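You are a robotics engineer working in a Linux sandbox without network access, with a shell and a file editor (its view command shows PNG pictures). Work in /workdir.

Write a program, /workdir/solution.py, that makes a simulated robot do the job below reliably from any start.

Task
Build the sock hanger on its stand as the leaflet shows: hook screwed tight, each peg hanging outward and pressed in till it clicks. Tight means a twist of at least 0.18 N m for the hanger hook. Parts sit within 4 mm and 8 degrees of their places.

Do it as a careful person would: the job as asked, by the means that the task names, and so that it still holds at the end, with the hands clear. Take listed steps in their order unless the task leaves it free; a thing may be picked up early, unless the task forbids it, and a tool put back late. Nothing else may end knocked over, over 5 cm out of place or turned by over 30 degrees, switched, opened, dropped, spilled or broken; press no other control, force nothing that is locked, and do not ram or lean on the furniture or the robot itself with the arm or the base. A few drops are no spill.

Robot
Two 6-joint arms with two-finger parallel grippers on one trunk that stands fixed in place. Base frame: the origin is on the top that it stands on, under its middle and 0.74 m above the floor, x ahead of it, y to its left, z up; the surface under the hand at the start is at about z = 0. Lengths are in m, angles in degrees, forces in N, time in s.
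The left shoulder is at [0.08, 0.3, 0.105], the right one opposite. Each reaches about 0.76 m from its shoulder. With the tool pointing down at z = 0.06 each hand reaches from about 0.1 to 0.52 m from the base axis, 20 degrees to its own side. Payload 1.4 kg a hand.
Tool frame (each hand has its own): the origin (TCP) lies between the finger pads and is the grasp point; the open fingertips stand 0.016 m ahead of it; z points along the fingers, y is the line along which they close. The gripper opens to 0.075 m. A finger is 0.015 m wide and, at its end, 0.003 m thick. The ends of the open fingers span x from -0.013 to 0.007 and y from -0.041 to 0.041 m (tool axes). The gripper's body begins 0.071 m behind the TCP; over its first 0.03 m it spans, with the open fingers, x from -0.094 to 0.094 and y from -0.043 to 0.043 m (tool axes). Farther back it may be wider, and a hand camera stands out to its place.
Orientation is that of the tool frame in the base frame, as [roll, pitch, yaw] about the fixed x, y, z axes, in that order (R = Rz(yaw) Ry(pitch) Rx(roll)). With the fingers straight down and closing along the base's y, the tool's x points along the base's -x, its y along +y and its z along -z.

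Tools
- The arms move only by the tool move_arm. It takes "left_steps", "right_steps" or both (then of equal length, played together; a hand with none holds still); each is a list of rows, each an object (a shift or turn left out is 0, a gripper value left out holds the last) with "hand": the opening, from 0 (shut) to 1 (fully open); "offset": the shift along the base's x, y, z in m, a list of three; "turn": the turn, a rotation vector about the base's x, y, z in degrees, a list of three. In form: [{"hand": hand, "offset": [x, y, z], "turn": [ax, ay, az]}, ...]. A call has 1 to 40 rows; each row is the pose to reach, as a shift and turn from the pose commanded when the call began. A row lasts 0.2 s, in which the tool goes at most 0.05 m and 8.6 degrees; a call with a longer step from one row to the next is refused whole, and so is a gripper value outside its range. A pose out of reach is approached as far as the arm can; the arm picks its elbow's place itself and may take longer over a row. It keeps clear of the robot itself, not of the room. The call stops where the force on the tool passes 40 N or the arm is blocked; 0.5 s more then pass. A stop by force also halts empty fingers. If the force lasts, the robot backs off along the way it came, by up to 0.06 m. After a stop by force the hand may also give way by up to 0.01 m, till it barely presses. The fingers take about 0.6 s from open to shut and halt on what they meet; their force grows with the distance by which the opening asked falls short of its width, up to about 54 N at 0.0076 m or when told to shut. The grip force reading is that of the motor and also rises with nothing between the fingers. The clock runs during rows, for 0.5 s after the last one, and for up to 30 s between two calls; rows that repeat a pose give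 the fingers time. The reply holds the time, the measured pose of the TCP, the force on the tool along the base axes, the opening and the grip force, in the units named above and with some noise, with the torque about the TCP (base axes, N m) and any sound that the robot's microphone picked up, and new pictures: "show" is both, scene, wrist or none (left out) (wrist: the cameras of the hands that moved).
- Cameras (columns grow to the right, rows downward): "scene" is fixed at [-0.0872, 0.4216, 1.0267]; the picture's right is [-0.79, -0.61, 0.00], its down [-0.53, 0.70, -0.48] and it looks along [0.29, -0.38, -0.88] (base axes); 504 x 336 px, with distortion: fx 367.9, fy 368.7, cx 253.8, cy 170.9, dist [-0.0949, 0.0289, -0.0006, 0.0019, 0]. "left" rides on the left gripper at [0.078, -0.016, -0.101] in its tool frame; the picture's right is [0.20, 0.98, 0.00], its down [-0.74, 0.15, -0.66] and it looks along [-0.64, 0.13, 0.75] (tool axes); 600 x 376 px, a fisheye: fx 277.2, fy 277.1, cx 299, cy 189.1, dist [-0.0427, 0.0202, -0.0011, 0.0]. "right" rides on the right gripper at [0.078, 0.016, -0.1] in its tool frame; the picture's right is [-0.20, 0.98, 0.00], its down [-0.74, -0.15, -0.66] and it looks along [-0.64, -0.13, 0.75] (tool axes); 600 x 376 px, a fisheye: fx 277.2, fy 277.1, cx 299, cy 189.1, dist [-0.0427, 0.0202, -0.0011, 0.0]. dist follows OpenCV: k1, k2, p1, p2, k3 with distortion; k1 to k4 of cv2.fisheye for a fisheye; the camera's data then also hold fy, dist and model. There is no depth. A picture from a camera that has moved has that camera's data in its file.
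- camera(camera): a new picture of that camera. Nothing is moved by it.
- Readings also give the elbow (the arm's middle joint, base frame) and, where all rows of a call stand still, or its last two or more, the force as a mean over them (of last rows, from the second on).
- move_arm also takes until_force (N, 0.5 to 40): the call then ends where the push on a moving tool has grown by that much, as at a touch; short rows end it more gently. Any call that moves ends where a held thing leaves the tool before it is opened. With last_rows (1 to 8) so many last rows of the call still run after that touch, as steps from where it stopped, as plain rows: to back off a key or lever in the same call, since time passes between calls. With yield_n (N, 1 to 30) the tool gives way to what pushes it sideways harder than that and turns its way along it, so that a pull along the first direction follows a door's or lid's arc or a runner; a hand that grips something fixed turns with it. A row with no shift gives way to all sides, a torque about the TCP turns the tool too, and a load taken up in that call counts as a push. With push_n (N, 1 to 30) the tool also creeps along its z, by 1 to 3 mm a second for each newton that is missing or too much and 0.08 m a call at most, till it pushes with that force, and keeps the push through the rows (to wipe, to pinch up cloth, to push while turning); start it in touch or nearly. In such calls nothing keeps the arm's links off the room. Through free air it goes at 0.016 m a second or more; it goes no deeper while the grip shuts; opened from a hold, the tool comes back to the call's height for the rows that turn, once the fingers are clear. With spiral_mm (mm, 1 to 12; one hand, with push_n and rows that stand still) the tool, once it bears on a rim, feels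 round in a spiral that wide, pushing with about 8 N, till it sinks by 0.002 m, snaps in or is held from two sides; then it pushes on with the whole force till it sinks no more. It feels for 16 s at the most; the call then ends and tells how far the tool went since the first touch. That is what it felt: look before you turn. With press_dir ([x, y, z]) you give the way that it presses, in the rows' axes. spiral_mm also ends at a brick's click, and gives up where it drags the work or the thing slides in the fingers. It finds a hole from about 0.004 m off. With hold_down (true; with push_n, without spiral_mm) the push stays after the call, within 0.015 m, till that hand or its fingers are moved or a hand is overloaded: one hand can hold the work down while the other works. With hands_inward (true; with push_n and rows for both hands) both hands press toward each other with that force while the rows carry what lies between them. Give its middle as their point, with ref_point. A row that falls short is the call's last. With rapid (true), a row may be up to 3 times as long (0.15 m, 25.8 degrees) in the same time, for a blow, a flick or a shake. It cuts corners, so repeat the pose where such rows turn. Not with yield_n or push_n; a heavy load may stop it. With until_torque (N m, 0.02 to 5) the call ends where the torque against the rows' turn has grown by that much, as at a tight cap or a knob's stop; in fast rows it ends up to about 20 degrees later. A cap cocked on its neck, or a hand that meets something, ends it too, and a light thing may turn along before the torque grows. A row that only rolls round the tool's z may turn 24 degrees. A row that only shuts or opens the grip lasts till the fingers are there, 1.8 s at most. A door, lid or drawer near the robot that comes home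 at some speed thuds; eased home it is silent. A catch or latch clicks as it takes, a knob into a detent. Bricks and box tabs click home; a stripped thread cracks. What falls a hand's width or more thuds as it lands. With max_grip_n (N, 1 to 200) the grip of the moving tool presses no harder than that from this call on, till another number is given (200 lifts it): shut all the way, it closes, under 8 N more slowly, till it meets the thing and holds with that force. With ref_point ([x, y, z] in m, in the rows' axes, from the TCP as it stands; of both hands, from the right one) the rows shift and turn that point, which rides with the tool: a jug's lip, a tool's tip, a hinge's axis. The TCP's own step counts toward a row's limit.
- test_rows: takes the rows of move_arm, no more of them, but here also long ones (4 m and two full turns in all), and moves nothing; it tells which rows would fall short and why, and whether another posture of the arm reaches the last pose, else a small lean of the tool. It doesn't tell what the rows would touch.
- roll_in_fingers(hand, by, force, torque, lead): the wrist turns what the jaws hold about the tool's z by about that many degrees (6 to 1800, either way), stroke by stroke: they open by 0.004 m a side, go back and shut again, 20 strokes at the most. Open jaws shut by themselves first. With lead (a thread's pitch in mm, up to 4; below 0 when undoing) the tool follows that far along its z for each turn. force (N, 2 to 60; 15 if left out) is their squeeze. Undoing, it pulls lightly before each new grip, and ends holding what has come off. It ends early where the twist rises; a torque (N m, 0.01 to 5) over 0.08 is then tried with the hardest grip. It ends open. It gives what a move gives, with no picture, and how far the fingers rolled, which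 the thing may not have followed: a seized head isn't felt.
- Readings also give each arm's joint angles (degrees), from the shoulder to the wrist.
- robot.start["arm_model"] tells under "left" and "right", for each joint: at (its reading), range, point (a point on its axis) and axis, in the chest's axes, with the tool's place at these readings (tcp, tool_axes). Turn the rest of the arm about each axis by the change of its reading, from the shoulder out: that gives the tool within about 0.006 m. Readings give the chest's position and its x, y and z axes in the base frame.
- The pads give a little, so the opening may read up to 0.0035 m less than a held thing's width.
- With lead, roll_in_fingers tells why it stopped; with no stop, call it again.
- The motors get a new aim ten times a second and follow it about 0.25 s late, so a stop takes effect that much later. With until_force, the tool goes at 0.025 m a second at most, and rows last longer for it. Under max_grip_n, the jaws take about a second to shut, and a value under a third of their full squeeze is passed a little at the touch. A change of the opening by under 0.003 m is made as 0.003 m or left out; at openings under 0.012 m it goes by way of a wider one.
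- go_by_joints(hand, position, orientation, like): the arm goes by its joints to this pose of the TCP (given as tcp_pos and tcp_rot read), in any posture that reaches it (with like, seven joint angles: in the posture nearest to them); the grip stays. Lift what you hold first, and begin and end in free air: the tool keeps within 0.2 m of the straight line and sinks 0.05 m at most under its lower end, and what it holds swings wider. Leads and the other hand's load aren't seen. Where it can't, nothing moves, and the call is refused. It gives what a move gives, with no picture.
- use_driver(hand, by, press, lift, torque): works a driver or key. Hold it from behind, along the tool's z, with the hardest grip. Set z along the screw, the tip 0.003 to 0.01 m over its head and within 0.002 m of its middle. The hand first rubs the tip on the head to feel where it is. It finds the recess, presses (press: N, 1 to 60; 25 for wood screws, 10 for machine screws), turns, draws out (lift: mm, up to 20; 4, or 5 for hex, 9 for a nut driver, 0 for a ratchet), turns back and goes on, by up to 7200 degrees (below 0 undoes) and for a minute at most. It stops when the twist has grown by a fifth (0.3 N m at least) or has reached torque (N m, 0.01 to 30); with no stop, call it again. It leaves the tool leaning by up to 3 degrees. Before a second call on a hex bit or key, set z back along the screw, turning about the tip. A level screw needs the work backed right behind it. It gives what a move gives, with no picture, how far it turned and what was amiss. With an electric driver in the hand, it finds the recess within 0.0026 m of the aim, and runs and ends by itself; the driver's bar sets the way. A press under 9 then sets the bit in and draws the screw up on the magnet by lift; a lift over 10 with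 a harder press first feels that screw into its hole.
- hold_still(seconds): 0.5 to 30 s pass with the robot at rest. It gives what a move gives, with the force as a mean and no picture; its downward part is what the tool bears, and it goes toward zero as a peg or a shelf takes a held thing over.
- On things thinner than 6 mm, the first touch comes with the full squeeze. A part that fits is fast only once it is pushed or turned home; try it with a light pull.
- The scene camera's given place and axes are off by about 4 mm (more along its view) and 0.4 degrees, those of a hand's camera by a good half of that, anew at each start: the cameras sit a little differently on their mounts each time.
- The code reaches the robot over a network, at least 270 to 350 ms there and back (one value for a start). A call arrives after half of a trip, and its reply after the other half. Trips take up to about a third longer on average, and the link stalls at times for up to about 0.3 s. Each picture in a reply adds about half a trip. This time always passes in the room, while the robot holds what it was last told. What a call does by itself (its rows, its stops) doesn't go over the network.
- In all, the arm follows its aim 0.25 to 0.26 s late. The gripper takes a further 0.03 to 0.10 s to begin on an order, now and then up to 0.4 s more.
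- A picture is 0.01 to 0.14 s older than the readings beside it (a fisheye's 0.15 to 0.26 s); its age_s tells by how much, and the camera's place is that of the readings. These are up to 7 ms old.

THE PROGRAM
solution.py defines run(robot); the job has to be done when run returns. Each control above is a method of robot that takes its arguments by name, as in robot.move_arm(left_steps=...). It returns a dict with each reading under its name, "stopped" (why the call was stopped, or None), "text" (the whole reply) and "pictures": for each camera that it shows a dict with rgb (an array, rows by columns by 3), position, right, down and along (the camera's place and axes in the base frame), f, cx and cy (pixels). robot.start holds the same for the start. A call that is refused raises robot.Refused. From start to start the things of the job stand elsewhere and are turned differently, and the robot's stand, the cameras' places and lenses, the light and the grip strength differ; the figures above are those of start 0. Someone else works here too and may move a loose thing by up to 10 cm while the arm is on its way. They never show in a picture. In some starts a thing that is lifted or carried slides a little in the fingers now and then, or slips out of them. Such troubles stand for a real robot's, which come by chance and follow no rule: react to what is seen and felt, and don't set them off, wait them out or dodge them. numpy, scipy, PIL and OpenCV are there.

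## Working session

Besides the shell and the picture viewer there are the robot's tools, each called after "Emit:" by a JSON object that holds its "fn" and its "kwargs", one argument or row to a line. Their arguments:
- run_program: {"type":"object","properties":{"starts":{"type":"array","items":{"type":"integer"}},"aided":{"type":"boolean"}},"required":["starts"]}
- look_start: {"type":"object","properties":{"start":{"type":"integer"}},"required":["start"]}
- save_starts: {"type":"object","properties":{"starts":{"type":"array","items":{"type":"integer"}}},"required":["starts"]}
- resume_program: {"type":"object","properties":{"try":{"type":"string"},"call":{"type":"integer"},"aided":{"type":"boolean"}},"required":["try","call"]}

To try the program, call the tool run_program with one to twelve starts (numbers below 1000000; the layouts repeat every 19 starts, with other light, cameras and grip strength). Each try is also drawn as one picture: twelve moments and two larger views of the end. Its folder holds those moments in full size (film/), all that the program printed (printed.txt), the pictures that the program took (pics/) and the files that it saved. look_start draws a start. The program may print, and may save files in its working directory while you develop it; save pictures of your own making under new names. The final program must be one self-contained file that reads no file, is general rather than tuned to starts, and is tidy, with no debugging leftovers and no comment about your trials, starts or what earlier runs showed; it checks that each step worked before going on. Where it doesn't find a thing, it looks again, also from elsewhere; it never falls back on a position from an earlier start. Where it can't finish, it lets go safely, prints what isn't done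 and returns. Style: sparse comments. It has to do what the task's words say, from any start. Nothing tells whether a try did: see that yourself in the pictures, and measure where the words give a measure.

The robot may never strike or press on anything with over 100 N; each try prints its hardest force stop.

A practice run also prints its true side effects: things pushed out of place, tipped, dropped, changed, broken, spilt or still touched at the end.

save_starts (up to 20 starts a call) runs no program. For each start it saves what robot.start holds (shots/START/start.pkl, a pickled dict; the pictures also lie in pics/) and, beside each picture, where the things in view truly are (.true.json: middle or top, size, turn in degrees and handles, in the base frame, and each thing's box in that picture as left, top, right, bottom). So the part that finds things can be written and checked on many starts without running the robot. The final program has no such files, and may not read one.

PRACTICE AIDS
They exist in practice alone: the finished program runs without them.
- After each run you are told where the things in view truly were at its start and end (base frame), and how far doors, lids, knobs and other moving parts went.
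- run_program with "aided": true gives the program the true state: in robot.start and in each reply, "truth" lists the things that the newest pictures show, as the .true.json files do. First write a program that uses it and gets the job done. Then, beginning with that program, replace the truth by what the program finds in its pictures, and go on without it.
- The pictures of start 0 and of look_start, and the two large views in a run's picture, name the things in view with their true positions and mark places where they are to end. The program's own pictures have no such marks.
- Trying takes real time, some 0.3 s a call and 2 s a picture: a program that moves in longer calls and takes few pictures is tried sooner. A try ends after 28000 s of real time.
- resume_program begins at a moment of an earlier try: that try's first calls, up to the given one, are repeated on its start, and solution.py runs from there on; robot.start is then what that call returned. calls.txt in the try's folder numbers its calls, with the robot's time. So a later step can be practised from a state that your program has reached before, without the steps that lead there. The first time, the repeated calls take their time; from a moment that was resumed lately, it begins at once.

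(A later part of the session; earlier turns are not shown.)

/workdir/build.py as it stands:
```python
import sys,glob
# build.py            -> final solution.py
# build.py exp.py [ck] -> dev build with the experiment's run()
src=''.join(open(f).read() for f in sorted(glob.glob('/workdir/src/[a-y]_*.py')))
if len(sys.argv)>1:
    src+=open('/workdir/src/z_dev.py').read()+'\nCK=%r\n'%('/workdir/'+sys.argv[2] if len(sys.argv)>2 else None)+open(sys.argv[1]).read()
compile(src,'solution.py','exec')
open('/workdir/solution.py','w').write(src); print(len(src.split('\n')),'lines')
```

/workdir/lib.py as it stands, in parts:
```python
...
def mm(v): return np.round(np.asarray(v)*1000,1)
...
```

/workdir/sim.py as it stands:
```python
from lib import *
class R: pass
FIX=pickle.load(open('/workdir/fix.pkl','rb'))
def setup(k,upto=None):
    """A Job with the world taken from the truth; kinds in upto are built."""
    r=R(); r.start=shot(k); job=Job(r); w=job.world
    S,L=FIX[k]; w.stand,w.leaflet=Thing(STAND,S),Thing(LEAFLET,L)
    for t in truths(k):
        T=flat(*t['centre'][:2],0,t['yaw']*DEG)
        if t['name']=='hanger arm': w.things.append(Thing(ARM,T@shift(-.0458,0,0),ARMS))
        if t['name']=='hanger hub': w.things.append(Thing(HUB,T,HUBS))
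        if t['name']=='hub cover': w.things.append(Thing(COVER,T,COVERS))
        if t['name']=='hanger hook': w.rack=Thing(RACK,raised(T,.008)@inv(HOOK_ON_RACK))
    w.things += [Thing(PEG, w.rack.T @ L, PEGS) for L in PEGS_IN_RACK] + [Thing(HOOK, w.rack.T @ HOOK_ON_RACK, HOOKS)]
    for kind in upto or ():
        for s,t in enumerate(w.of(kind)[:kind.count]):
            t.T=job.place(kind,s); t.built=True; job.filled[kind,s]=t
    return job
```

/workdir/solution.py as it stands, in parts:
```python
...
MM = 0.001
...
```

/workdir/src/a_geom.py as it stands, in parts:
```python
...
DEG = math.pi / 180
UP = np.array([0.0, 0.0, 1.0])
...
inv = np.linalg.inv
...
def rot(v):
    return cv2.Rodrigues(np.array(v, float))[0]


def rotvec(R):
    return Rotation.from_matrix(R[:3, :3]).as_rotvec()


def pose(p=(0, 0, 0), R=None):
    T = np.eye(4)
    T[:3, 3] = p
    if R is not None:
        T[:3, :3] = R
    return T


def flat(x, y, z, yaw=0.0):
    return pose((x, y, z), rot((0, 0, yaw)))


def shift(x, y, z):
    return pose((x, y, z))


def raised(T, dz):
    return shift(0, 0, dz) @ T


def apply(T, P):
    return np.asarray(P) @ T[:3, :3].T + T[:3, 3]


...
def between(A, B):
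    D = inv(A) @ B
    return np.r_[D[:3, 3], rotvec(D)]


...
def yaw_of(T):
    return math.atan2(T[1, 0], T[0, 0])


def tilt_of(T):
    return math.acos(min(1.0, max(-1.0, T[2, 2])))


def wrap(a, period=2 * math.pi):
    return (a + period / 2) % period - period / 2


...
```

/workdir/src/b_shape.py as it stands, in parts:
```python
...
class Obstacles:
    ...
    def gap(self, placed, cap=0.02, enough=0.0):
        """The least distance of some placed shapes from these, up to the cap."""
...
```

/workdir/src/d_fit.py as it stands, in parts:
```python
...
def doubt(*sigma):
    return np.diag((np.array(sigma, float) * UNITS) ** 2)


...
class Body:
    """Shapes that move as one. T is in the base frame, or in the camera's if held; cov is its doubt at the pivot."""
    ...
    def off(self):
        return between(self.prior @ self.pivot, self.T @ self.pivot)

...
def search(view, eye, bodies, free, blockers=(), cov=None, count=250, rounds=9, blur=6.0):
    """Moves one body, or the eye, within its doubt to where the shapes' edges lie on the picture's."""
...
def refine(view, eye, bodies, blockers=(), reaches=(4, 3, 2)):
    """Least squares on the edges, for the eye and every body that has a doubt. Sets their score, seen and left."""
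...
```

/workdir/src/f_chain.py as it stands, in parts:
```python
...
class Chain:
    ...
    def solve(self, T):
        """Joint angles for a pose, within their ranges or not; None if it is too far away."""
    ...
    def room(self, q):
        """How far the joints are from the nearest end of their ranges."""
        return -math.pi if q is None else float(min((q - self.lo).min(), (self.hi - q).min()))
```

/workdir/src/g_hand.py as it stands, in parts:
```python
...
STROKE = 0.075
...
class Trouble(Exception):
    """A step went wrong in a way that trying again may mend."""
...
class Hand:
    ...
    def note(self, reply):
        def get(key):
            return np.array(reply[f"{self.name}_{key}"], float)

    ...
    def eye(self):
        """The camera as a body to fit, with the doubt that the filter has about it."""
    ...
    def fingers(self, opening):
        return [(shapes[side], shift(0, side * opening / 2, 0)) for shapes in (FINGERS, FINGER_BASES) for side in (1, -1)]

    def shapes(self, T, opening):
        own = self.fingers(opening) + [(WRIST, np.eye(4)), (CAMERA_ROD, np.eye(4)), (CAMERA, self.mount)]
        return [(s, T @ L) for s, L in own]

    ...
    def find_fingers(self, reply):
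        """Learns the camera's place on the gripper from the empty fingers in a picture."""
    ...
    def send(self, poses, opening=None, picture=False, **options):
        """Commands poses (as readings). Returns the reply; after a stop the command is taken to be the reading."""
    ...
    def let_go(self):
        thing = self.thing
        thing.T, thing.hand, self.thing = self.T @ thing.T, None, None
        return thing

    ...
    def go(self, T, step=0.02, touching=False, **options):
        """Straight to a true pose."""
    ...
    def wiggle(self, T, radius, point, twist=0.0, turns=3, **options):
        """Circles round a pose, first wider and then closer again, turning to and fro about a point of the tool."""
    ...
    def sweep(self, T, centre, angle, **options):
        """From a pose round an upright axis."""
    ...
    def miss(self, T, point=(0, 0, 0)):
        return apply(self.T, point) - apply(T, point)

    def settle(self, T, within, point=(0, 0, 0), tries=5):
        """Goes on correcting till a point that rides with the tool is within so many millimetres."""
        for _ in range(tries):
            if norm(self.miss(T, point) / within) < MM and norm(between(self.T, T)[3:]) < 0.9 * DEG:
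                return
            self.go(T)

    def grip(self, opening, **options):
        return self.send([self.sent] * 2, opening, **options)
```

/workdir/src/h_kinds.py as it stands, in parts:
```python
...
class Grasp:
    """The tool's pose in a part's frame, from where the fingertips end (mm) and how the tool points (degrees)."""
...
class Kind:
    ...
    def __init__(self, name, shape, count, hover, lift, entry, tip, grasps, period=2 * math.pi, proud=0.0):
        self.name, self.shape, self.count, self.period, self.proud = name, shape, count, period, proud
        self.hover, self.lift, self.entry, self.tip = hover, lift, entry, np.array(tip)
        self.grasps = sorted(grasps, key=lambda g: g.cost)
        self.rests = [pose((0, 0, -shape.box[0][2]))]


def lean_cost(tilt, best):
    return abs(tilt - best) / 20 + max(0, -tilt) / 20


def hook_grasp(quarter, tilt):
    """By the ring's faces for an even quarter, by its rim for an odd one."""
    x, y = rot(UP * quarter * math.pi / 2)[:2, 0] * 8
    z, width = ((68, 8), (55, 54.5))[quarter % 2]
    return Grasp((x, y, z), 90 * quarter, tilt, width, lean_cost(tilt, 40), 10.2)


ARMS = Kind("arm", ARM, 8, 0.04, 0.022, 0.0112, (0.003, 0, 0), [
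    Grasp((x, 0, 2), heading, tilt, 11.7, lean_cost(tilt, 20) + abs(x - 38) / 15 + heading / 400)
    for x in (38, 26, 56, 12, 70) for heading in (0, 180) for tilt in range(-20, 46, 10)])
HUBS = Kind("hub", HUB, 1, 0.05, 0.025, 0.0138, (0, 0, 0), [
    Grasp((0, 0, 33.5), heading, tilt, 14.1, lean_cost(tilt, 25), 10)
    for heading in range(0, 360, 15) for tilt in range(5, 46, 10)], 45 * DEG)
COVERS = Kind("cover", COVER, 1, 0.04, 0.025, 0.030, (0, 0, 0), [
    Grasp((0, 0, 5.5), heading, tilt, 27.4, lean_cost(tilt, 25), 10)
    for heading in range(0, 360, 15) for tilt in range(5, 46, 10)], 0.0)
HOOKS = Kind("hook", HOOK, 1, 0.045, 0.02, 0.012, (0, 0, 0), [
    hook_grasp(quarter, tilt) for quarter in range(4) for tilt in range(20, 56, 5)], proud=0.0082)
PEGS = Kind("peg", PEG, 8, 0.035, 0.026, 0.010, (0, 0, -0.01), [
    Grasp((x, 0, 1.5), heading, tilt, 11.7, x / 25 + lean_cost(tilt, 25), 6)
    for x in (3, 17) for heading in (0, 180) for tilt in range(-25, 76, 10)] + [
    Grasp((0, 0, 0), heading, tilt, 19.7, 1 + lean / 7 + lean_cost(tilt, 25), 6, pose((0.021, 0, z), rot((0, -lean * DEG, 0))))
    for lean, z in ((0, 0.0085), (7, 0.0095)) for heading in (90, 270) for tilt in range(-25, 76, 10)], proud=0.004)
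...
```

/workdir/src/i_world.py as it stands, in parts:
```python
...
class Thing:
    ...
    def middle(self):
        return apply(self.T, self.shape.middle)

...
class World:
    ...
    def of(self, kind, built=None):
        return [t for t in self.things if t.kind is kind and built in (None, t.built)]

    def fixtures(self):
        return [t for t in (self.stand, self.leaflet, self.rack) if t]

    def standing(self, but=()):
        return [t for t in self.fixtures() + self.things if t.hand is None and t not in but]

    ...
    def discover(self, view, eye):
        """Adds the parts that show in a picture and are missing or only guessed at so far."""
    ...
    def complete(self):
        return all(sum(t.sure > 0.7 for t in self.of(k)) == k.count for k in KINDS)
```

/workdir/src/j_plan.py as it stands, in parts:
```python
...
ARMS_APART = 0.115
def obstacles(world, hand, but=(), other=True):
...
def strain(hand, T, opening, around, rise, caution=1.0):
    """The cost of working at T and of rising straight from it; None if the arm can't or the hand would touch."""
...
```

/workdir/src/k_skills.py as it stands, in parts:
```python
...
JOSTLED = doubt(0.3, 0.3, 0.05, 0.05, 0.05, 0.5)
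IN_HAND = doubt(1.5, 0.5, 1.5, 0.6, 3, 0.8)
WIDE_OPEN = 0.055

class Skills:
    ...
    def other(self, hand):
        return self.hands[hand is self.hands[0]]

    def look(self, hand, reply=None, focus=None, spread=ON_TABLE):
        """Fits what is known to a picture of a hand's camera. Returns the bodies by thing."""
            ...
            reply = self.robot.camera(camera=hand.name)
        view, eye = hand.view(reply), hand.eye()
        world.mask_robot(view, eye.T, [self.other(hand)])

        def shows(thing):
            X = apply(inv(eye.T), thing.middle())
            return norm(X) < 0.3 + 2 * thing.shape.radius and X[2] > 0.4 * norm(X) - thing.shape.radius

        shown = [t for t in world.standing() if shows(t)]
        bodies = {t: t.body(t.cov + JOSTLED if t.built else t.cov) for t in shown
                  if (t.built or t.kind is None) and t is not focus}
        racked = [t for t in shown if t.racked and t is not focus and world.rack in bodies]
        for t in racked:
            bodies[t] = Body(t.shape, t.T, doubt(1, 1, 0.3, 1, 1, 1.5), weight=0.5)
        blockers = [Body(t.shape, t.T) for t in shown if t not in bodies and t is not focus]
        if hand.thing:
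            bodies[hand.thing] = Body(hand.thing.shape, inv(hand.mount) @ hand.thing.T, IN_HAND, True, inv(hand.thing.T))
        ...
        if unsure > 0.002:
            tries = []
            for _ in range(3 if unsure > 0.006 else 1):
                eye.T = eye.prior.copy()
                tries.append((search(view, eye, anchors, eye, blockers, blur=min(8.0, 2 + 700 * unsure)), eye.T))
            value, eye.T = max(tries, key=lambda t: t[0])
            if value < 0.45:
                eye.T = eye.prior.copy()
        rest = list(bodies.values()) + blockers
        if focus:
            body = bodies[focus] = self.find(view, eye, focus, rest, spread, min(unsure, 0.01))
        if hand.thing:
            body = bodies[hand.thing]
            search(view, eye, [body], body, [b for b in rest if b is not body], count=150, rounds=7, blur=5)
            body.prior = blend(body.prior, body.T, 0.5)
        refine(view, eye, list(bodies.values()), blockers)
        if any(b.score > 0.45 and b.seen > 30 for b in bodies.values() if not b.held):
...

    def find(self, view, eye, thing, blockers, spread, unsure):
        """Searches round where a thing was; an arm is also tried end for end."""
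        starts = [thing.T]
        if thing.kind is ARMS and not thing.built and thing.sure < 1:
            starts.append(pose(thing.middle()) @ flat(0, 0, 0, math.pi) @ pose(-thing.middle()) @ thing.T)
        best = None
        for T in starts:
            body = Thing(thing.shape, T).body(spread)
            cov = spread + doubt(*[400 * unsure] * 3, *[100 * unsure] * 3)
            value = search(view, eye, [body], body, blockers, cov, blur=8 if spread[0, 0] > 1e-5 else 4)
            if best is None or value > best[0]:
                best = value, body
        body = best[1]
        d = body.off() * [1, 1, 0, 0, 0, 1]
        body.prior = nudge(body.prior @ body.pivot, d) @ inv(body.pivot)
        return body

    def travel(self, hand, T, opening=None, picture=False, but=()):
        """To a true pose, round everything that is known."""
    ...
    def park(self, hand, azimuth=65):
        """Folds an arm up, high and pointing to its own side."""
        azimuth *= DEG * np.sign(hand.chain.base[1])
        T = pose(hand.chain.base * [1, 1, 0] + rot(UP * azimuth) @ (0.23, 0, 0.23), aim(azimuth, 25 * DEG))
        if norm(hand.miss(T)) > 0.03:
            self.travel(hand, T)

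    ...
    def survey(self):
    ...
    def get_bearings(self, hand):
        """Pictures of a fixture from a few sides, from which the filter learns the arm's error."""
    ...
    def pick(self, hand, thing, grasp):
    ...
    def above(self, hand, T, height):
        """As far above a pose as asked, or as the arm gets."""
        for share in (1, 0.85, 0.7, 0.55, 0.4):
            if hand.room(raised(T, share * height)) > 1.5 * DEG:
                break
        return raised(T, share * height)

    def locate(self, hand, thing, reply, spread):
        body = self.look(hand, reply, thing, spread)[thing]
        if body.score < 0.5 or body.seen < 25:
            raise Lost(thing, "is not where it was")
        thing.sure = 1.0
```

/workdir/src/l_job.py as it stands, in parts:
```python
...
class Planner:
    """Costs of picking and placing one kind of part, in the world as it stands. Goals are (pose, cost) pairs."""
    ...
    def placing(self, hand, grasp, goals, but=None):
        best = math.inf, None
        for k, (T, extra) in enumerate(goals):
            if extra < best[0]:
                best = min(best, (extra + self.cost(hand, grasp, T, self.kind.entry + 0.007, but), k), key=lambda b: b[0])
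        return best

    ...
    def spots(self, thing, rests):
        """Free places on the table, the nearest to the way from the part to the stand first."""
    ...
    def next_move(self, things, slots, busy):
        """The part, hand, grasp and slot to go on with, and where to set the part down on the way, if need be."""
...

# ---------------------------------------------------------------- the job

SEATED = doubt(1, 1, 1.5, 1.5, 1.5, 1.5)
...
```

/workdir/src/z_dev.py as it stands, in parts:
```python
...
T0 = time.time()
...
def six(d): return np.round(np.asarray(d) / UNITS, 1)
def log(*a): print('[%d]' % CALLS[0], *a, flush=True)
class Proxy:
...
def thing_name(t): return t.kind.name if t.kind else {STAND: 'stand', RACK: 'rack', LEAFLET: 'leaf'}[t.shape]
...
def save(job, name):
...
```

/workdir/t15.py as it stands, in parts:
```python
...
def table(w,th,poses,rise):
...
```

```bash
cd /workdir && python3 - <<'E'
def sub(f,a,b,n=1):
    s=open(f).read(); assert s.count(a)>=1,(f,a); open(f,'w').write(s.replace(a,b) if n==0 else s.replace(a,b,n))
s=open('src/k_skills.py').read()
a=s.index('        shown = [t for t in world.standing() if shows(t)]'); b=s.index('        rest = list(bodies.values()) + blockers')
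s=s[:a]+'''        def known():
            bodies = {t: t.body(t.cov + JOSTLED if t.built else t.cov) for t in shown
                      if (t.built or t.kind is None) and t is not focus}
            for t in shown:
                if t.racked and t is not focus and world.rack in bodies:
                    bodies[t] = Body(t.shape, t.T, doubt(1, 1, 0.3, 1, 1, 1.5), weight=0.5)
            if hand.thing:
                bodies[hand.thing] = Body(hand.thing.shape, inv(hand.mount) @ hand.thing.T, IN_HAND, True, inv(hand.thing.T))
            return bodies, [Body(t.shape, t.T) for t in shown if t not in bodies and t is not focus]

        shown = [t for t in world.standing() if shows(t)]
        bodies, blockers = known()
        anchors = [b for t, b in bodies.items() if t is not world.leaflet]
        unsure = math.sqrt(np.trace(eye.cov[:3, :3]) + 0.12 ** 2 * np.trace(eye.cov[3:, 3:]))
        if unsure > 0.002:
            tries = []
            for _ in range(3 if unsure > 0.006 else 1):
                eye.T = eye.prior.copy()
                tries.append((search(view, eye, anchors, eye, blockers, blur=min(8.0, 2 + 700 * unsure)), eye.T))
            value, eye.T = max(tries, key=lambda t: t[0])
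            if value < 0.45:
                eye.T = eye.prior.copy()
        if world.of(HOOKS, True) and world.stand in bodies:
            self.follow_hanger(view, eye, bodies)
            bodies, blockers = known()
'''+s[b:]
s=s.replace('''    def find(self, view''','''    def follow_hanger(self, view, eye, bodies):
        """The hanger has some play in the stand; moves all its parts by what a picture shows of that."""
        stand, parts = self.world.stand, [t for t in self.world.things if t.built and t.hand is None]
        firm = [t for t in parts if t.kind in (ARMS, COVERS)]
        whole = Body([(t.shape, t.T) for t in firm], np.eye(4), PLAY, pivot=raised(stand.T, 0.09))
        others = [b for t, b in bodies.items() if t not in firm and t is not stand]
        if search(view, eye, [whole], whole, others + [bodies[stand]], count=100, rounds=5, blur=4) > 0.4:
            refine(view, eye, [whole, bodies[stand]], others, reaches=(3, 2))
        if whole.score > 0.5 and whole.seen > 80:
            for t in parts:
                t.T = whole.T @ t.T
        self.whole = whole

    def find(self, view''',1)
s=s.replace('WIDE_OPEN = ','PLAY = doubt(1, 1, 0.2, 0.2, 0.2, 1.2)\nSEATED = doubt(1, 1, 1.5, 1.5, 1.5, 1.5)\nWIDE_OPEN = ',1)
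open('src/k_skills.py','w').write(s)

s=open('src/l_job.py').read()
a=s.index('# ---------------------------------------------------------------- the job')
open('src/l_choose.py','w').write(s[:a].rstrip('\n')+'\n')
import os; os.remove('src/l_job.py')
E
cat > src/m_job.py <<'E'


# ---------------------------------------------------------------- putting parts in their places

class Builder(Skills):
    def __init__(self, robot):
        super().__init__(robot)
        self.filled, self.busy = {}, None

    def place(self, kind, slot):
        """Where a part belongs, going by the parts under it as they were last seen."""
        if kind is HUBS:
            return self.world.stand.T @ shift(0, 0, 0.070)
        hub = self.filled[HUBS, 0].T
        hub = flat(*hub[:3, 3], yaw_of(hub))
        if kind is ARMS:
            return hub @ flat(0, 0, 0.020, slot * 45 * DEG) @ shift(0.030, 0, 0)
        if kind is PEGS:
            arm = self.filled[ARMS, slot].T
            return flat(*apply(arm, (0.0905, 0, 0.0145)), yaw_of(arm))
        return hub @ shift(0, 0, 0.032 if kind is COVERS else 0.050)

    def variants(self, kind):
        """The ways in which a part may be offered to its place, with their costs."""
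        if kind is PEGS:
            return [(np.eye(4), 0.0), (pose((-0.0004, 0, 0), rot((0, -5 * DEG, 0))), 2.0)]
        count = {HUBS: 4, COVERS: 12, HOOKS: 24}.get(kind, 1)
        return [(flat(0, 0, 0, k * 2 * math.pi / count), 0.0) for k in range(count)]

    def goals(self, kind, slot):
        return [(self.place(kind, slot) @ V, extra) for V, extra in self.variants(kind)]

    def seat(self, hand, place, attempts=3):
        """Lowers the held part into its place; place() tells where that now is."""
        thing = hand.thing
        kind = thing.kind

        def tool(dz):
            return raised(place() @ inv(thing.T), dz)

        def height(reply):
            self.look(hand, reply)
            return self.proud(hand, place())

        height(self.travel(hand, self.above(hand, tool(kind.entry), 0.012), picture=True))
        for _ in range(attempts):
            height(hand.go(tool(kind.entry + 0.005), picture=True))
            hand.settle(tool(kind.entry + 0.004), (0.7, 0.7, 3), apply(thing.T, kind.tip))
            level, reach = kind.entry, 0.007
            for _ in range(8):
                target = tool(max(level - reach, kind.proud - 0.002))
                now = height(hand.go(target, 0.003, True, picture=True))
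                if now > max(level - 0.002, kind.proud + 0.0015):
                    now = height(hand.wiggle(target, 0.002, apply(thing.T, kind.tip), 1.5 * DEG, picture=True))
                if now < kind.proud + 0.0015:
                    return True
                if now > level - 0.002:
                    break
                level, reach = now, 0.009
        return False

    def proud(self, hand, place):
        tip = hand.thing.kind.tip
        return (apply(hand.T @ hand.thing.T, tip) - apply(place, tip))[2]

    def release(self, hand, spread=SEATED):
        """Lets go, rises and looks how the part has come to rest."""
        grasp = hand.thing.grasp
        hand.send([hand.read])
        thing = hand.let_go()
        hand.grip(grasp.open)
        reply = hand.go(self.above(hand, hand.T, 0.03), 0.01, picture=True)
        self.locate(hand, thing, reply, spread)
        return thing

    def set_down(self, hand, spot):
        thing = hand.thing
        self.look(hand, self.travel(hand, self.above(hand, spot @ inv(thing.T), 0.018), picture=True))
        T = spot @ inv(thing.T)
        hand.go(raised(T, 0.007))
        hand.settle(raised(T, 0.006), (3, 3, 2), tries=2)
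        hand.go(raised(T, -0.004), 0.003, True)
        self.release(hand, doubt(2, 2, 1.5, 0.5, 0.5, 2))
        thing.T = thing.kind.rested(thing.T)

    def step(self, kind):
        planner = Planner(self.world, kind)
        slots = {k: self.goals(kind, k) for k in range(kind.count) if (kind, k) not in self.filled}
        thing, hand, grasp, slot, spot = planner.next_move(self.world.of(kind, False), slots, self.busy)
        self.busy = hand
        self.park(self.other(hand))
        self.pick(hand, thing, grasp)
        if spot is not None:
            return self.set_down(hand, spot)
        goals = slots[slot]
        if kind is HOOKS:
            goals = [(T, abs(wrap(heading_of(T @ grasp.T) - self.bearing(hand) - 45 * DEG)) / (15 * DEG)) for T, _ in goals]
        variant = self.variants(kind)[planner.placing(hand, grasp, goals)[1]][0]
        if not self.seat(hand, lambda: self.place(kind, slot) @ variant):
            raise Trouble(f"the {kind.name} does not go in")
        if kind is HOOKS:
            self.start_thread(hand)
        self.release(hand)
        thing.built, self.filled[kind, slot] = True, thing

    def bearing(self, hand):
        x, y = (self.world.stand.T[:3, 3] - hand.chain.base)[:2]
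        return math.atan2(y, x)
E
cat > src/n_fasten.py <<'E'


# ---------------------------------------------------------------- screwing the hook on, pressing the pegs in

QUARTER = math.pi / 2
WRENCH = [hook_grasp(quarter, 50) for quarter in range(4)]
PITCH = 0.0015
PUSHES = [Grasp((0, 0, 0), heading, tilt, 0, lean_cost(tilt, 15), 0,
                shift(*(rot(UP * heading * DEG) @ (0.006 * math.cos(tilt * DEG) * np.sign(tilt + 1), 0, 0.0072))) @ shift(0.001, 0, 0))
          for heading in range(0, 360, 30) for tilt in range(-10, 71, 10)]
HOLDS = [Grasp(rot(UP * (heading + side) * DEG) @ (-27, 0, 3.8), heading, tilt, 0, lean_cost(tilt, 50) + abs(side) / 100, 0)
         for heading in range(0, 360, 15) for side in (0, 50, -50) for tilt in range(30, 81, 10)]


class Job(Builder):
    def start_thread(self, hand):
        """Gives the hook its first part turn, as far round as the hand gets."""
        T, centre = raised(hand.T, -0.0015), self.place(HOOKS, 0)[:3, 3]
        angle = 0.0
        while angle > -100 * DEG and hand.room(pose(centre) @ flat(0, 0, 0.012, angle - 10 * DEG) @ pose(-centre) @ T) > 3 * DEG:
            angle -= 10 * DEG
        hand.sweep(T, centre, angle)

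    def swing(self, hand, hook):
        """How far to either side of its bearing a hand can swing round the hook."""
        around, centre = obstacles(self.world, hand, [hook], False), hook.T[:3, 3]
        for half in range(0, 56, 4):
            for side in (1, -1):
                T = flat(*centre, self.bearing(hand) + side * half * DEG) @ WRENCH[0].T
                if hand.room(T) < 3 * DEG or around.gap(hand.shapes(T, STROKE)) < 0.008:
                    return (half - 4) * DEG
        return 52 * DEG

    def screw(self):
        """Quarter turns, gripping the ring by its faces and by its rim in turn."""
        hook = self.filled[HOOKS, 0]
        hand = max(self.hands, key=lambda h: (self.swing(h, hook), h is self.busy))
        high = self.bearing(hand) + self.swing(hand, hook)
        low = high - 100 * DEG
        self.busy = hand
        self.park(self.other(hand))
        for stroke in range(40):
            heading = high - (high - yaw_of(hook.T)) % QUARTER
            grasp = WRENCH[round((heading - yaw_of(hook.T)) / QUARTER) % 4]
            T = flat(*hook.T[:3, 3], yaw_of(hook.T)) @ grasp.T
            picture = stroke % 3 == 0
            if stroke == 0:
                reply = self.travel(hand, T, STROKE, picture)
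            else:
                turn = wrap(heading - heading_of(hand.T))
                back = pose(hook.T[:3, 3]) @ flat(0, 0, 0, -turn) @ pose(-hook.T[:3, 3]) @ T
                reply = hand.sweep(back, hook.T[:3, 3], turn, opening=STROKE, picture=picture)
            if picture:
                self.locate(hand, hook, reply, doubt(1, 1, 1, 1.5, 1.5, 4 if stroke == 0 else 1.5))
                T = flat(*hook.T[:3, 3], yaw_of(hook.T)) @ grasp.T
                hand.settle(T, (1.2, 1.2, 3), tries=2)
            before = heading_of(hand.T)
            reply = hand.sweep(T, hook.T[:3, 3], low - heading, opening=grasp.width - 0.004, until_torque=0.2)
            turned = wrap(heading_of(hand.T) - before)
            hook.T = flat(*hook.T[:2, 3], hook.T[2, 3] + PITCH * turned / (2 * math.pi), yaw_of(hook.T) + turned)
            if self.stroke_done(hand, hook, grasp, reply):
                return

    def pushes(self, hand, slot):
        """The ways for a hand to press a peg: cost, grasp, and the hand's shapes and bones there."""
        peg, around, ways = self.filled[PEGS, slot], obstacles(self.world, hand, other=False), []
        for grasp in PUSHES:
            T = raised(flat(*peg.T[:3, 3], yaw_of(peg.T)) @ grasp.T, 0.003)
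            cost = strain(hand, T, 0.0, around, 0.015)
            if cost is not None:
                q = hand.chain.solve(T)
                ways.append((cost + grasp.cost + 0.3 * abs(q[5]), grasp, hand.shapes(T, 0.0), hand.bones(q)))
        return sorted(ways, key=lambda w: w[0])[:12]

    def plan_pressing(self, slots):
        """The hand to press, the pose in which the other holds the hanger down, and a grasp for each slot it can do."""
        best = (0.0, None)
        for hand in self.hands:
            holder, ways = self.other(hand), {slot: self.pushes(hand, slot) for slot in slots}
            around, holds = obstacles(self.world, holder, other=False), []
            for grasp in HOLDS if any(ways.values()) else ():
                T = self.place(COVERS, 0) @ grasp.T
                cost = strain(holder, raised(T, 0.003), 0.0, around, 0.02)
                if cost is not None:
                    holds.append((cost + grasp.cost, T))
            for cost, T in sorted(holds, key=lambda h: h[0])[:30]:
                body, bones, chosen = Obstacles(holder.shapes(T, 0.0)), holder.bones(holder.chain.solve(T)), {}
                for slot in slots:
                    for way in ways[slot]:
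                        if cdist(way[3], bones).min() > ARMS_APART and body.gap(way[2], 0.031, 0.03) > 0.03:
                            chosen[slot] = way
                            break
                worth = sum(10 - way[0] for way in chosen.values()) - cost
                if worth > best[0]:
                    best = worth, (hand, T, {slot: way[1] for slot, way in chosen.items()})
        if best[1] is None:
            raise Trouble("no way to press the last pegs")
        return best[1]

    def hold_down(self, hand, T):
        local = inv(self.place(COVERS, 0)) @ T
        self.look(hand, self.travel(hand, self.above(hand, T, 0.02), 0.0, picture=True))
        T = self.place(COVERS, 0) @ local
        hand.go(raised(T, 0.005))
        hand.go(raised(T, -0.007), 0.004, True)
E
python3 - <<'E'
def sub(f,a,b,n=1):
    s=open(f).read(); assert s.count(a)>=1,(f,a); open(f,'w').write(s.replace(a,b) if n==0 else s.replace(a,b,n))
sub('/workdir/src/a_geom.py','def tilt_of(T):','''def heading_of(T):
    """Of a tool: the level direction from its camera to its fingers."""
    return math.atan2(-T[0, 1], T[1, 1])


def tilt_of(T):''')
sub('/workdir/src/h_kinds.py','''        self.rests = [pose((0, 0, -shape.box[0][2]))]
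''','''        self.rests = [pose((0, 0, -shape.box[0][2]))]

    def rested(self, T):
        """The nearest pose in which the part rests on the table."""
        rest = max(self.rests, key=lambda rest: rest[2, :3] @ T[2, :3])
        turned = flat(0, 0, 0, yaw_of(T @ inv(rest))) @ rest
        return shift(*(apply(T, self.shape.middle) - apply(turned, self.shape.middle))[:2], 0) @ turned
''')
sub('/workdir/src/k_skills.py','        thing.sure = 1.0\n','        thing.sure, thing.cov = 1.0, body.left\n')
E
cat > t18.py <<'E'
from sim import *
for k in map(int,sys.argv[1:]):
  job=setup(k,(HUBS,ARMS) if os.environ.get('SKIP') else ()); w=job.world; print('layout',k)
  for kind in (HUBS,ARMS,COVERS,HOOKS,PEGS):
    while len(w.of(kind,True))<kind.count:
        t0=time.time(); planner=Planner(w,kind)
        slots={k:job.goals(kind,k) for k in range(kind.count) if (kind,k) not in job.filled}
        try: thing,hand,grasp,slot,spot=planner.next_move(w.of(kind,False),slots,job.busy)
        except Trouble as e: print('  FAIL',e,list(slots)); break
        job.busy=hand
        print('  ',kind.name,mm(thing.middle())[:2],hand.name,grasp.name,'%.1f'%grasp.cost,slot,'' if spot is None else 'RELAY %s %d'%(mm(spot[:2,3]),yaw_of(spot)/DEG),'%.1fs'%(time.time()-t0),flush=True)
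        if spot is not None: thing.T=spot; continue
        c,v=planner.placing(hand,grasp,slots[slot])
        if kind is PEGS and v: print('      variant',v)
        thing.T=slots[slot][v if kind is not PEGS else 0][0]; thing.built=True; job.filled[kind,slot]=thing
  print('   swing',[job.swing(h,w.of(HOOKS)[0])/DEG for h in job.hands])
  left=[s for s in range(8) if (PEGS,s) in job.filled]
  while left:
    t0=time.time()
    try: hand,T,ch=job.plan_pressing(left)
    except Trouble as e: print('  FAIL',e,left); break
    print('   press',hand.name,'hold at',mm(T[:3,3]-w.stand.T[:3,3]),round(heading_of(T)/DEG),round(180-tilt_of(T)/DEG),{s:g.name[1:] for s,g in ch.items()},'%.1fs'%(time.time()-t0)); left=[s for s in left if s not in ch]
E
(SKIP=1 python3 t18.py 1 9 > o1.txt 2>&1 &  SKIP=1 python3 t18.py 2 13 > o2.txt 2>&1; wait); cat o1.txt o2.txt
```

```text
layout 1
   cover [ 456. -448.] right ((0, 0, 5.5), 75, 25) 0.0 0  0.1s
   hook [ 504. -288.] right ((np.float64(4.898587196589413e-16), np.float64(8.0), 55), 90, 40) 0.0 0  0.0s
   peg [ 281.2 -215.3] right ((3, 0, 1.5), 180, 25) 0.1 5  1.7s
   peg [ 322.1 -292.8] right ((0, 0, 0), 90, 25) 1.0 7  1.4s
   peg [ 421.3 -305. ] right ((0, 0, 0), 90, 25) 1.0 6  1.2s
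   peg [ 330.8 -221.4] right ((3, 0, 1.5), 180, 25) 0.1 4  1.0s
   peg [ 371.7 -298.9] right ((0, 0, 0), 90, 55) 3.5 0  0.8s
   peg [ 380.5 -227.5] right ((3, 0, 1.5), 0, 15) 0.6 1 RELAY [320.8 -87.7] 40 1.7s
   peg [330. -80.] left ((0, 0, 0), 270, 25) 1.0 2  0.4s
   peg [ 430.1 -233.6] right ((3, 0, 1.5), 0, 15) 0.6 1 RELAY [ 355.8 -157.7] 40 1.5s
   peg [ 365. -150.] left ((0, 0, 0), 270, 25) 1.0 1  0.3s
   peg [ 272.4 -286.7] right ((3, 0, 1.5), 180, 25) 0.1 3 RELAY [ 339.2 -157.7] 140 0.8s
   peg [ 330. -150.] left ((3, 0, 1.5), 180, 25) 0.1 3  0.0s
   swing [52.0, 52.0]
   press left hold at [ 27.8 -23.9 119.6] 105 60 {0: (270, 60), 1: (300, 20), 2: (240, 10), 3: (180, 10), 4: (150, 20), 5: (60, 20)} 4.0s
   press right hold at [-36.9  10.  121.1] -15 50 {6: (120, 20), 7: (90, 30)} 2.5s
layout 9
   cover [ 418. -422.] right ((0, 0, 5.5), 75, 25) 0.0 0  0.2s
   hook [ 425. -279.] right ((np.float64(4.898587196589413e-16), np.float64(8.0), 55), 90, 40) 0.0 0  0.0s
   peg [ 196.7 -226. ] right ((3, 0, 1.5), 180, 25) 0.1 5  2.3s
   peg [ 344.1 -303.2] right ((0, 0, 0), 90, 25) 1.0 7  1.7s
   peg [ 294.1 -301.4] right ((0, 0, 0), 90, 25) 1.0 6  1.5s
   peg [ 246.7 -227.7] right ((3, 0, 1.5), 180, 25) 0.1 4  1.2s
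   peg [ 346.6 -231.2] right ((0, 0, 0), 90, 55) 3.5 0  1.0s
   peg [ 296.7 -229.5] right ((0, 0, 0), 90, 25) 1.0 1 RELAY [ 283.7 -119.1] 20 1.8s
   peg [ 295. -115.] left ((0, 0, 0), 270, 25) 1.0 2  0.7s
   peg [ 194.2 -297.9] left ((3, 0, 1.5), 0, 45) 1.1 1 RELAY [ 248. -115.] 0 1.3s
   peg [ 260. -115.] left ((0, 0, 0), 270, 25) 1.0 1  0.3s
   peg [ 244.2 -299.7] right ((3, 0, 1.5), 180, 25) 0.1 3 RELAY [ 306.3 -154.1] 160 1.0s
   peg [ 295. -150.] left ((3, 0, 1.5), 180, 25) 0.1 3  0.0s
   swing [52.0, 52.0]
   press right hold at [ 27.4  22.2 121.1] -105 50 {0: (90, 70), 3: (300, 30), 4: (270, 20), 5: (180, 10), 6: (120, 20), 7: (60, 30)} 4.3s
   press left hold at [-33.1 -19.1 121.1] 30 50 {1: (270, 20), 2: (240, 10)} 2.5s
layout 2
   cover [ 429. -217.] left ((0, 0, 5.5), 0, 45) 1.0 0  0.3s
   hook [454.   9.] left ((np.float64(4.898587196589413e-16), np.float64(8.0), 55), 90, 40) 0.0 0  0.0s
   peg [318.4 135.6] left ((3, 0, 1.5), 180, 25) 0.1 3  2.5s
   peg [362.1 111.4] left ((0, 0, 0), 90, 25) 1.0 6  2.2s
   peg [274.7 159.9] left ((17, 0, 1.5), 180, 25) 0.7 4  1.9s
   peg [327.2  48.4] left ((0, 0, 0), 90, 25) 1.0 5  1.5s
   peg [371.   24.2] left ((0, 0, 0), 90, 35) 1.5 7  1.2s
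   peg [239.8  96.9] left ((17, 0, 1.5), 0, 5) 1.7 2  0.9s
   peg [283.5  72.7] left ((0, 0, 0), 90, 15) 2.5 0  0.6s
      variant 1
   peg [405.9  87.2] left ((3, 0, 1.5), 180, 25) 0.1 1 RELAY [192.1 153.2] 100 1.2s
   peg [190. 165.] left ((0, 0, 0), 270, 25) 1.0 1  0.1s
   swing [52.0, -4.0]
   press left hold at [ 28.1 -25.2 117.7] 105 70 {1: (270, 20), 2: (270, 10), 3: (240, 10), 4: (180, 20), 5: (60, 10)} 3.4s
   press left hold at [-37.7   2.2 117.7] 30 70 {0: (300, 30), 6: (120, 20), 7: (60, 20)} 2.2s
layout 13
   cover [ 445. -179.] left ((0, 0, 5.5), 90, 45) 1.0 0  0.4s
   hook [380.  -9.] left ((np.float64(4.898587196589413e-16), np.float64(8.0), 55), 90, 40) 0.0 0  0.1s
   peg [289.9  95. ] left ((3, 0, 1.5), 180, 15) 0.6 4  3.2s
   peg [246.6 120. ] left ((3, 0, 1.5), 180, 15) 0.6 3  2.6s
   peg [333.2  70. ] left ((0, 0, 0), 90, 35) 1.5 7  2.6s
   peg [297.2   7.6] left ((0, 0, 0), 90, 25) 1.0 6  2.4s
   peg [167.3  82.6] left ((17, 0, 1.5), 0, 5) 1.7 2  1.6s
   peg [203.3 145. ] left ((0, 0, 0), 90, -5) 3.8 0  1.1s
   peg [253.9  32.6] right ((17, 0, 1.5), 180, 25) 0.7 5  0.7s
   peg [210.6  57.6] right ((3, 0, 1.5), 180, 25) 0.1 1 RELAY [180.8  -2.3] -40 2.6s
   peg [190. -10.] left ((0, 0, 0), 270, 25) 1.0 1  0.2s
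   swing [52.0, -4.0]
   press left hold at [ 28.  -25.3 117.7] 105 70 {1: (270, 20), 2: (270, 10), 3: (240, 10), 4: (180, 20), 5: (60, 10)} 3.8s
   press left hold at [-37.7   2.3 117.7] 30 70 {0: (300, 30), 6: (120, 20), 7: (60, 20)} 2.0s
```

```bash
cd /workdir && cat >> src/z_dev.py <<'E'
def wrap_method(cls, name, after=None, before=None):
    f = getattr(cls, name)
    def g(self, *a, **k):
        if before: before(self, *a, **k)
        r = f(self, *a, **k)
        if after: after(self, r, *a, **k)
        return r
    setattr(cls, name, g)
def gname(g): return '%s/%d/%d' % (np.round(g.name[0]).astype(int).tolist(), g.name[1], g.name[2])
def brief(T): return '%s yaw %.1f tilt %.1f' % (mm(T[:3, 3]), yaw_of(T) / DEG, tilt_of(T) / DEG)
wrap_method(Planner, 'next_move', lambda s, r, *a: log('PLAN', s.kind.name, mm(r[0].middle()), r[1].name, gname(r[2]), 'slot', r[3], '' if r[4] is None else 'RELAY ' + brief(r[4])))
wrap_method(Builder, 'proud', lambda s, r, hand, place: log('   part off', six(between(place, hand.T @ hand.thing.T)), 'tip %.1f' % (r * 1000), 'F', hand.force, 'M', hand.torque, 'lag', six(between(hand.sent, hand.read))[:3]))
wrap_method(Builder, 'release', lambda s, r, *a: log('   released', r.kind.name, brief(r.T)))
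wrap_method(Hand, 'wiggle', before=lambda s, *a, **k: log('   wiggle'))
wrap_method(Skills, 'follow_hanger', lambda s, r, *a: log('   hanger %.2f/%d' % (s.whole.score, s.whole.seen), six(s.whole.off())))
def joints(hand, tag):
    q = hand.chain.solve(hand.sent); q0 = hand.chain.solve(hand.read)
    log(tag, 'true', mm(hand.T[:3, 3]), 'lag', mm(hand.read[:3, 3] - hand.sent[:3, 3]), np.round(rotvec(hand.read[:3, :3] @ hand.sent[:3, :3].T) / DEG, 1), 'dq', None if q is None or q0 is None else np.round((q0 - q) / DEG, 2), 'F', hand.force, 'M', hand.torque)
E
cat > exp/e5.py <<'E'
def stroke_done(job,hand,hook,grasp,reply):
    z=(hook.T[2,3]-job.place(HOOKS,0)[2,3])
    job.n=getattr(job,'n',0)+1
    log('STROKE',job.n,gname(grasp),'z %.1f'%(z*1000),'yaw %.0f'%(yaw_of(hook.T)/DEG),'head %.0f'%((heading_of(hand.T)-job.bearing(hand))/DEG),'open',mm(hand.opening),'grip',reply[hand.name+'_finger_force'],'F',hand.force,'M',hand.torque,'t',reply['text'].split('\n')[0],'real %.0f'%(time.time()-T0))
    if reply['stopped'] and job.n>12:
        job.stops=getattr(job,'stops',0)+1
        if job.stops>=2 or z<.002:
            hand.grip(STROKE); r=hand.go(job.above(hand,hand.T,.02),picture=True); job.look(hand,r,hook,SEATED); log('hook',brief(inv(job.place(HOOKS,0))@hook.T)); return True
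Job.stroke_done=stroke_done
_seat=Job.seat
def seat(job,hand,place,attempts=3):
    thing=hand.thing
    if thing.kind is not PEGS: return _seat(job,hand,place,attempts)
    kind=PEGS
    def tool(dz): return raised(place()@inv(thing.T),dz)
    def height(reply): job.look(hand,reply); return job.proud(hand,place())
    height(job.travel(hand,job.above(hand,tool(kind.entry),0.012),picture=True))
    for _ in range(3):
        height(hand.go(tool(kind.entry+0.005),picture=True))
        hand.settle(tool(kind.entry+0.004),(0.6,0.6,3),apply(thing.T,kind.tip)); job.proud(hand,place())
        first=not job.world.of(PEGS,True)
        for dz in ((9,7,5,3,1,-1) if first else (6,2,-1)):
            now=height(hand.go(tool(dz*MM),.002,True,picture=True))
            if now>dz*MM+.002:
                now=height(hand.wiggle(tool(dz*MM),.0015,apply(thing.T,kind.tip),1.5*DEG,picture=True))
                if now>dz*MM+.002: break
        if now<.007: return True
    return False
Job.seat=seat
def recover(job,e):
    log('TROUBLE',e); w=job.world
    for hand in job.hands:
        if hand.thing:
            hand.go(job.above(hand,hand.T,.03)); th=hand.thing; pl=Planner(w,th.kind)
            spot=next(T for T in pl.spots(th,th.kind.rests[:1]) if pl.cost(hand,th.grasp,T,.03)<2)
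            job.set_down(hand,spot)
    if isinstance(e,Lost):
        w.things.remove(e.thing); w.discover(*job.seen)
        if not w.complete(): job.survey()
        log('complete',w.complete())
def build(job,kind):
    fails=0
    while len(job.world.of(kind,True))<kind.count and job.world.of(kind,False) and fails<3:
        try: job.step(kind)
        except Trouble as e:
            fails+=1
            try: recover(job,e)
            except Trouble as e: log('TROUBLE2',e)
    save(job,kind.name)
def press(job,hand,slot,grasp):
    peg=job.filled[PEGS,slot]
    def tool(dz): return raised(flat(*peg.T[:3,3],yaw_of(job.place(PEGS,slot)))@grasp.T,dz)
    job.locate(hand,peg,job.travel(hand,job.above(hand,tool(0),.018),0.0,picture=True),SEATED)
    log('PEG',slot,gname(grasp),six(between(job.place(PEGS,slot),peg.T)))
    hand.go(tool(.005)); hand.settle(tool(.004),(1,1,3),apply(inv(grasp.T),(0,0,.0072)),2); joints(hand,'  above')
    T=tool(0); z0=T[2,3]
    for dz in (2,5,8,11,14,18,22,26,30):
        r=hand.go(raised(T,-dz*MM),.002,True); joints(hand,'  push %d miss %s'%(dz,mm(hand.miss(T))))
        if 'click' in r['text'] or r['stopped'] or hand.force[2]>34: break
    job.look(hand,None,peg,SEATED); log('  pressed',six(between(job.place(PEGS,slot),peg.T)))
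    r=hand.go(job.above(hand,T,.018),.01,picture=True); job.look(hand,r,peg,SEATED); log('  after',six(between(job.place(PEGS,slot),peg.T)))
def strip(job):
    hook=job.filled[HOOKS,0]; hand=job.hands[0]; job.park(job.hands[1])
    high=job.bearing(hand)+55*DEG
    for rep in range(3):
        heading=high-(high-yaw_of(hook.T))%QUARTER; grasp=WRENCH[round((heading-yaw_of(hook.T))/QUARTER)%4]
        T=flat(*hook.T[:3,3],yaw_of(hook.T))@grasp.T
        job.look(hand,job.travel(hand,T,STROKE,True),hook,doubt(1,1,1,1.5,1.5,4)); T=flat(*hook.T[:3,3],yaw_of(hook.T))@grasp.T
        hand.settle(T,(1,1,3),tries=2); hand.grip(0.0); c=hook.T[:3,3]; h0=heading_of(hand.T); log('STRIP',gname(grasp))
        a=0
        while heading+a*DEG>high-110*DEG:
            a-=3; r=hand.go(pose(c)@flat(0,0,0,a*DEG)@pose(-c)@T,.002,True,picture=a%15==0); joints(hand,'  cmd %d turned %.1f open %.1f'%(a,wrap(heading_of(hand.T)-h0)/DEG,hand.opening*1000))
            if a%15==0: job.look(hand,r)
            if 'crack' in r['text'] or r['stopped'] or abs(hand.torque[2])>1.5: hand.send([hand.read]); hand.grip(STROKE); return
        hook.T=flat(*c,yaw_of(hook.T)+wrap(heading_of(hand.T)-h0)); hand.send([hand.read]); hand.grip(STROKE)
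def run(robot):
    robot=Proxy(robot); job=Job(robot); w=job.world
    for h in job.hands: h.find_fingers(robot.start)
    job.survey()
    for t in w.fixtures()+w.things: log(thing_name(t),mm(t.middle()),round(yaw_of(t.T)/DEG),round(t.sure,2))
    for h in job.hands: job.park(h)
    for h in job.hands: job.get_bearings(h); job.park(h)
    save(job,'bearings')
    for kind in (HUBS,ARMS,COVERS,HOOKS): build(job,kind)
    job.screw(); save(job,'screwed')
    build(job,PEGS)
    left=[s for s in range(8) if (PEGS,s) in job.filled]
    try:
        while left:
            hand,T,ch=job.plan_pressing(left); holder=job.other(hand)
            log('PRESS',hand.name,{s:gname(g) for s,g in ch.items()},'hold',mm(T[:3,3]-w.stand.T[:3,3]),round(heading_of(T)/DEG),round(180-tilt_of(T)/DEG))
            job.park(hand); job.hold_down(holder,T); joints(holder,'holder')
            for s in sorted(ch,key=lambda s:wrap(s*45*DEG-heading_of(T))):
                left.remove(s)
                try: press(job,hand,s,ch[s])
                except Trouble as e: log('TROUBLE',e)
                holder.note(robot.last); joints(holder,'holder')
            job.park(hand); holder.go(job.above(holder,holder.T,.025))
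    except Exception: traceback.print_exc()
    save(job,'pressed')
    for h in job.hands: job.park(h)
    robot.camera(camera='scene')
    strip(job)
E
python3 build.py exp/e5.py
```

```text
2029 lines
```

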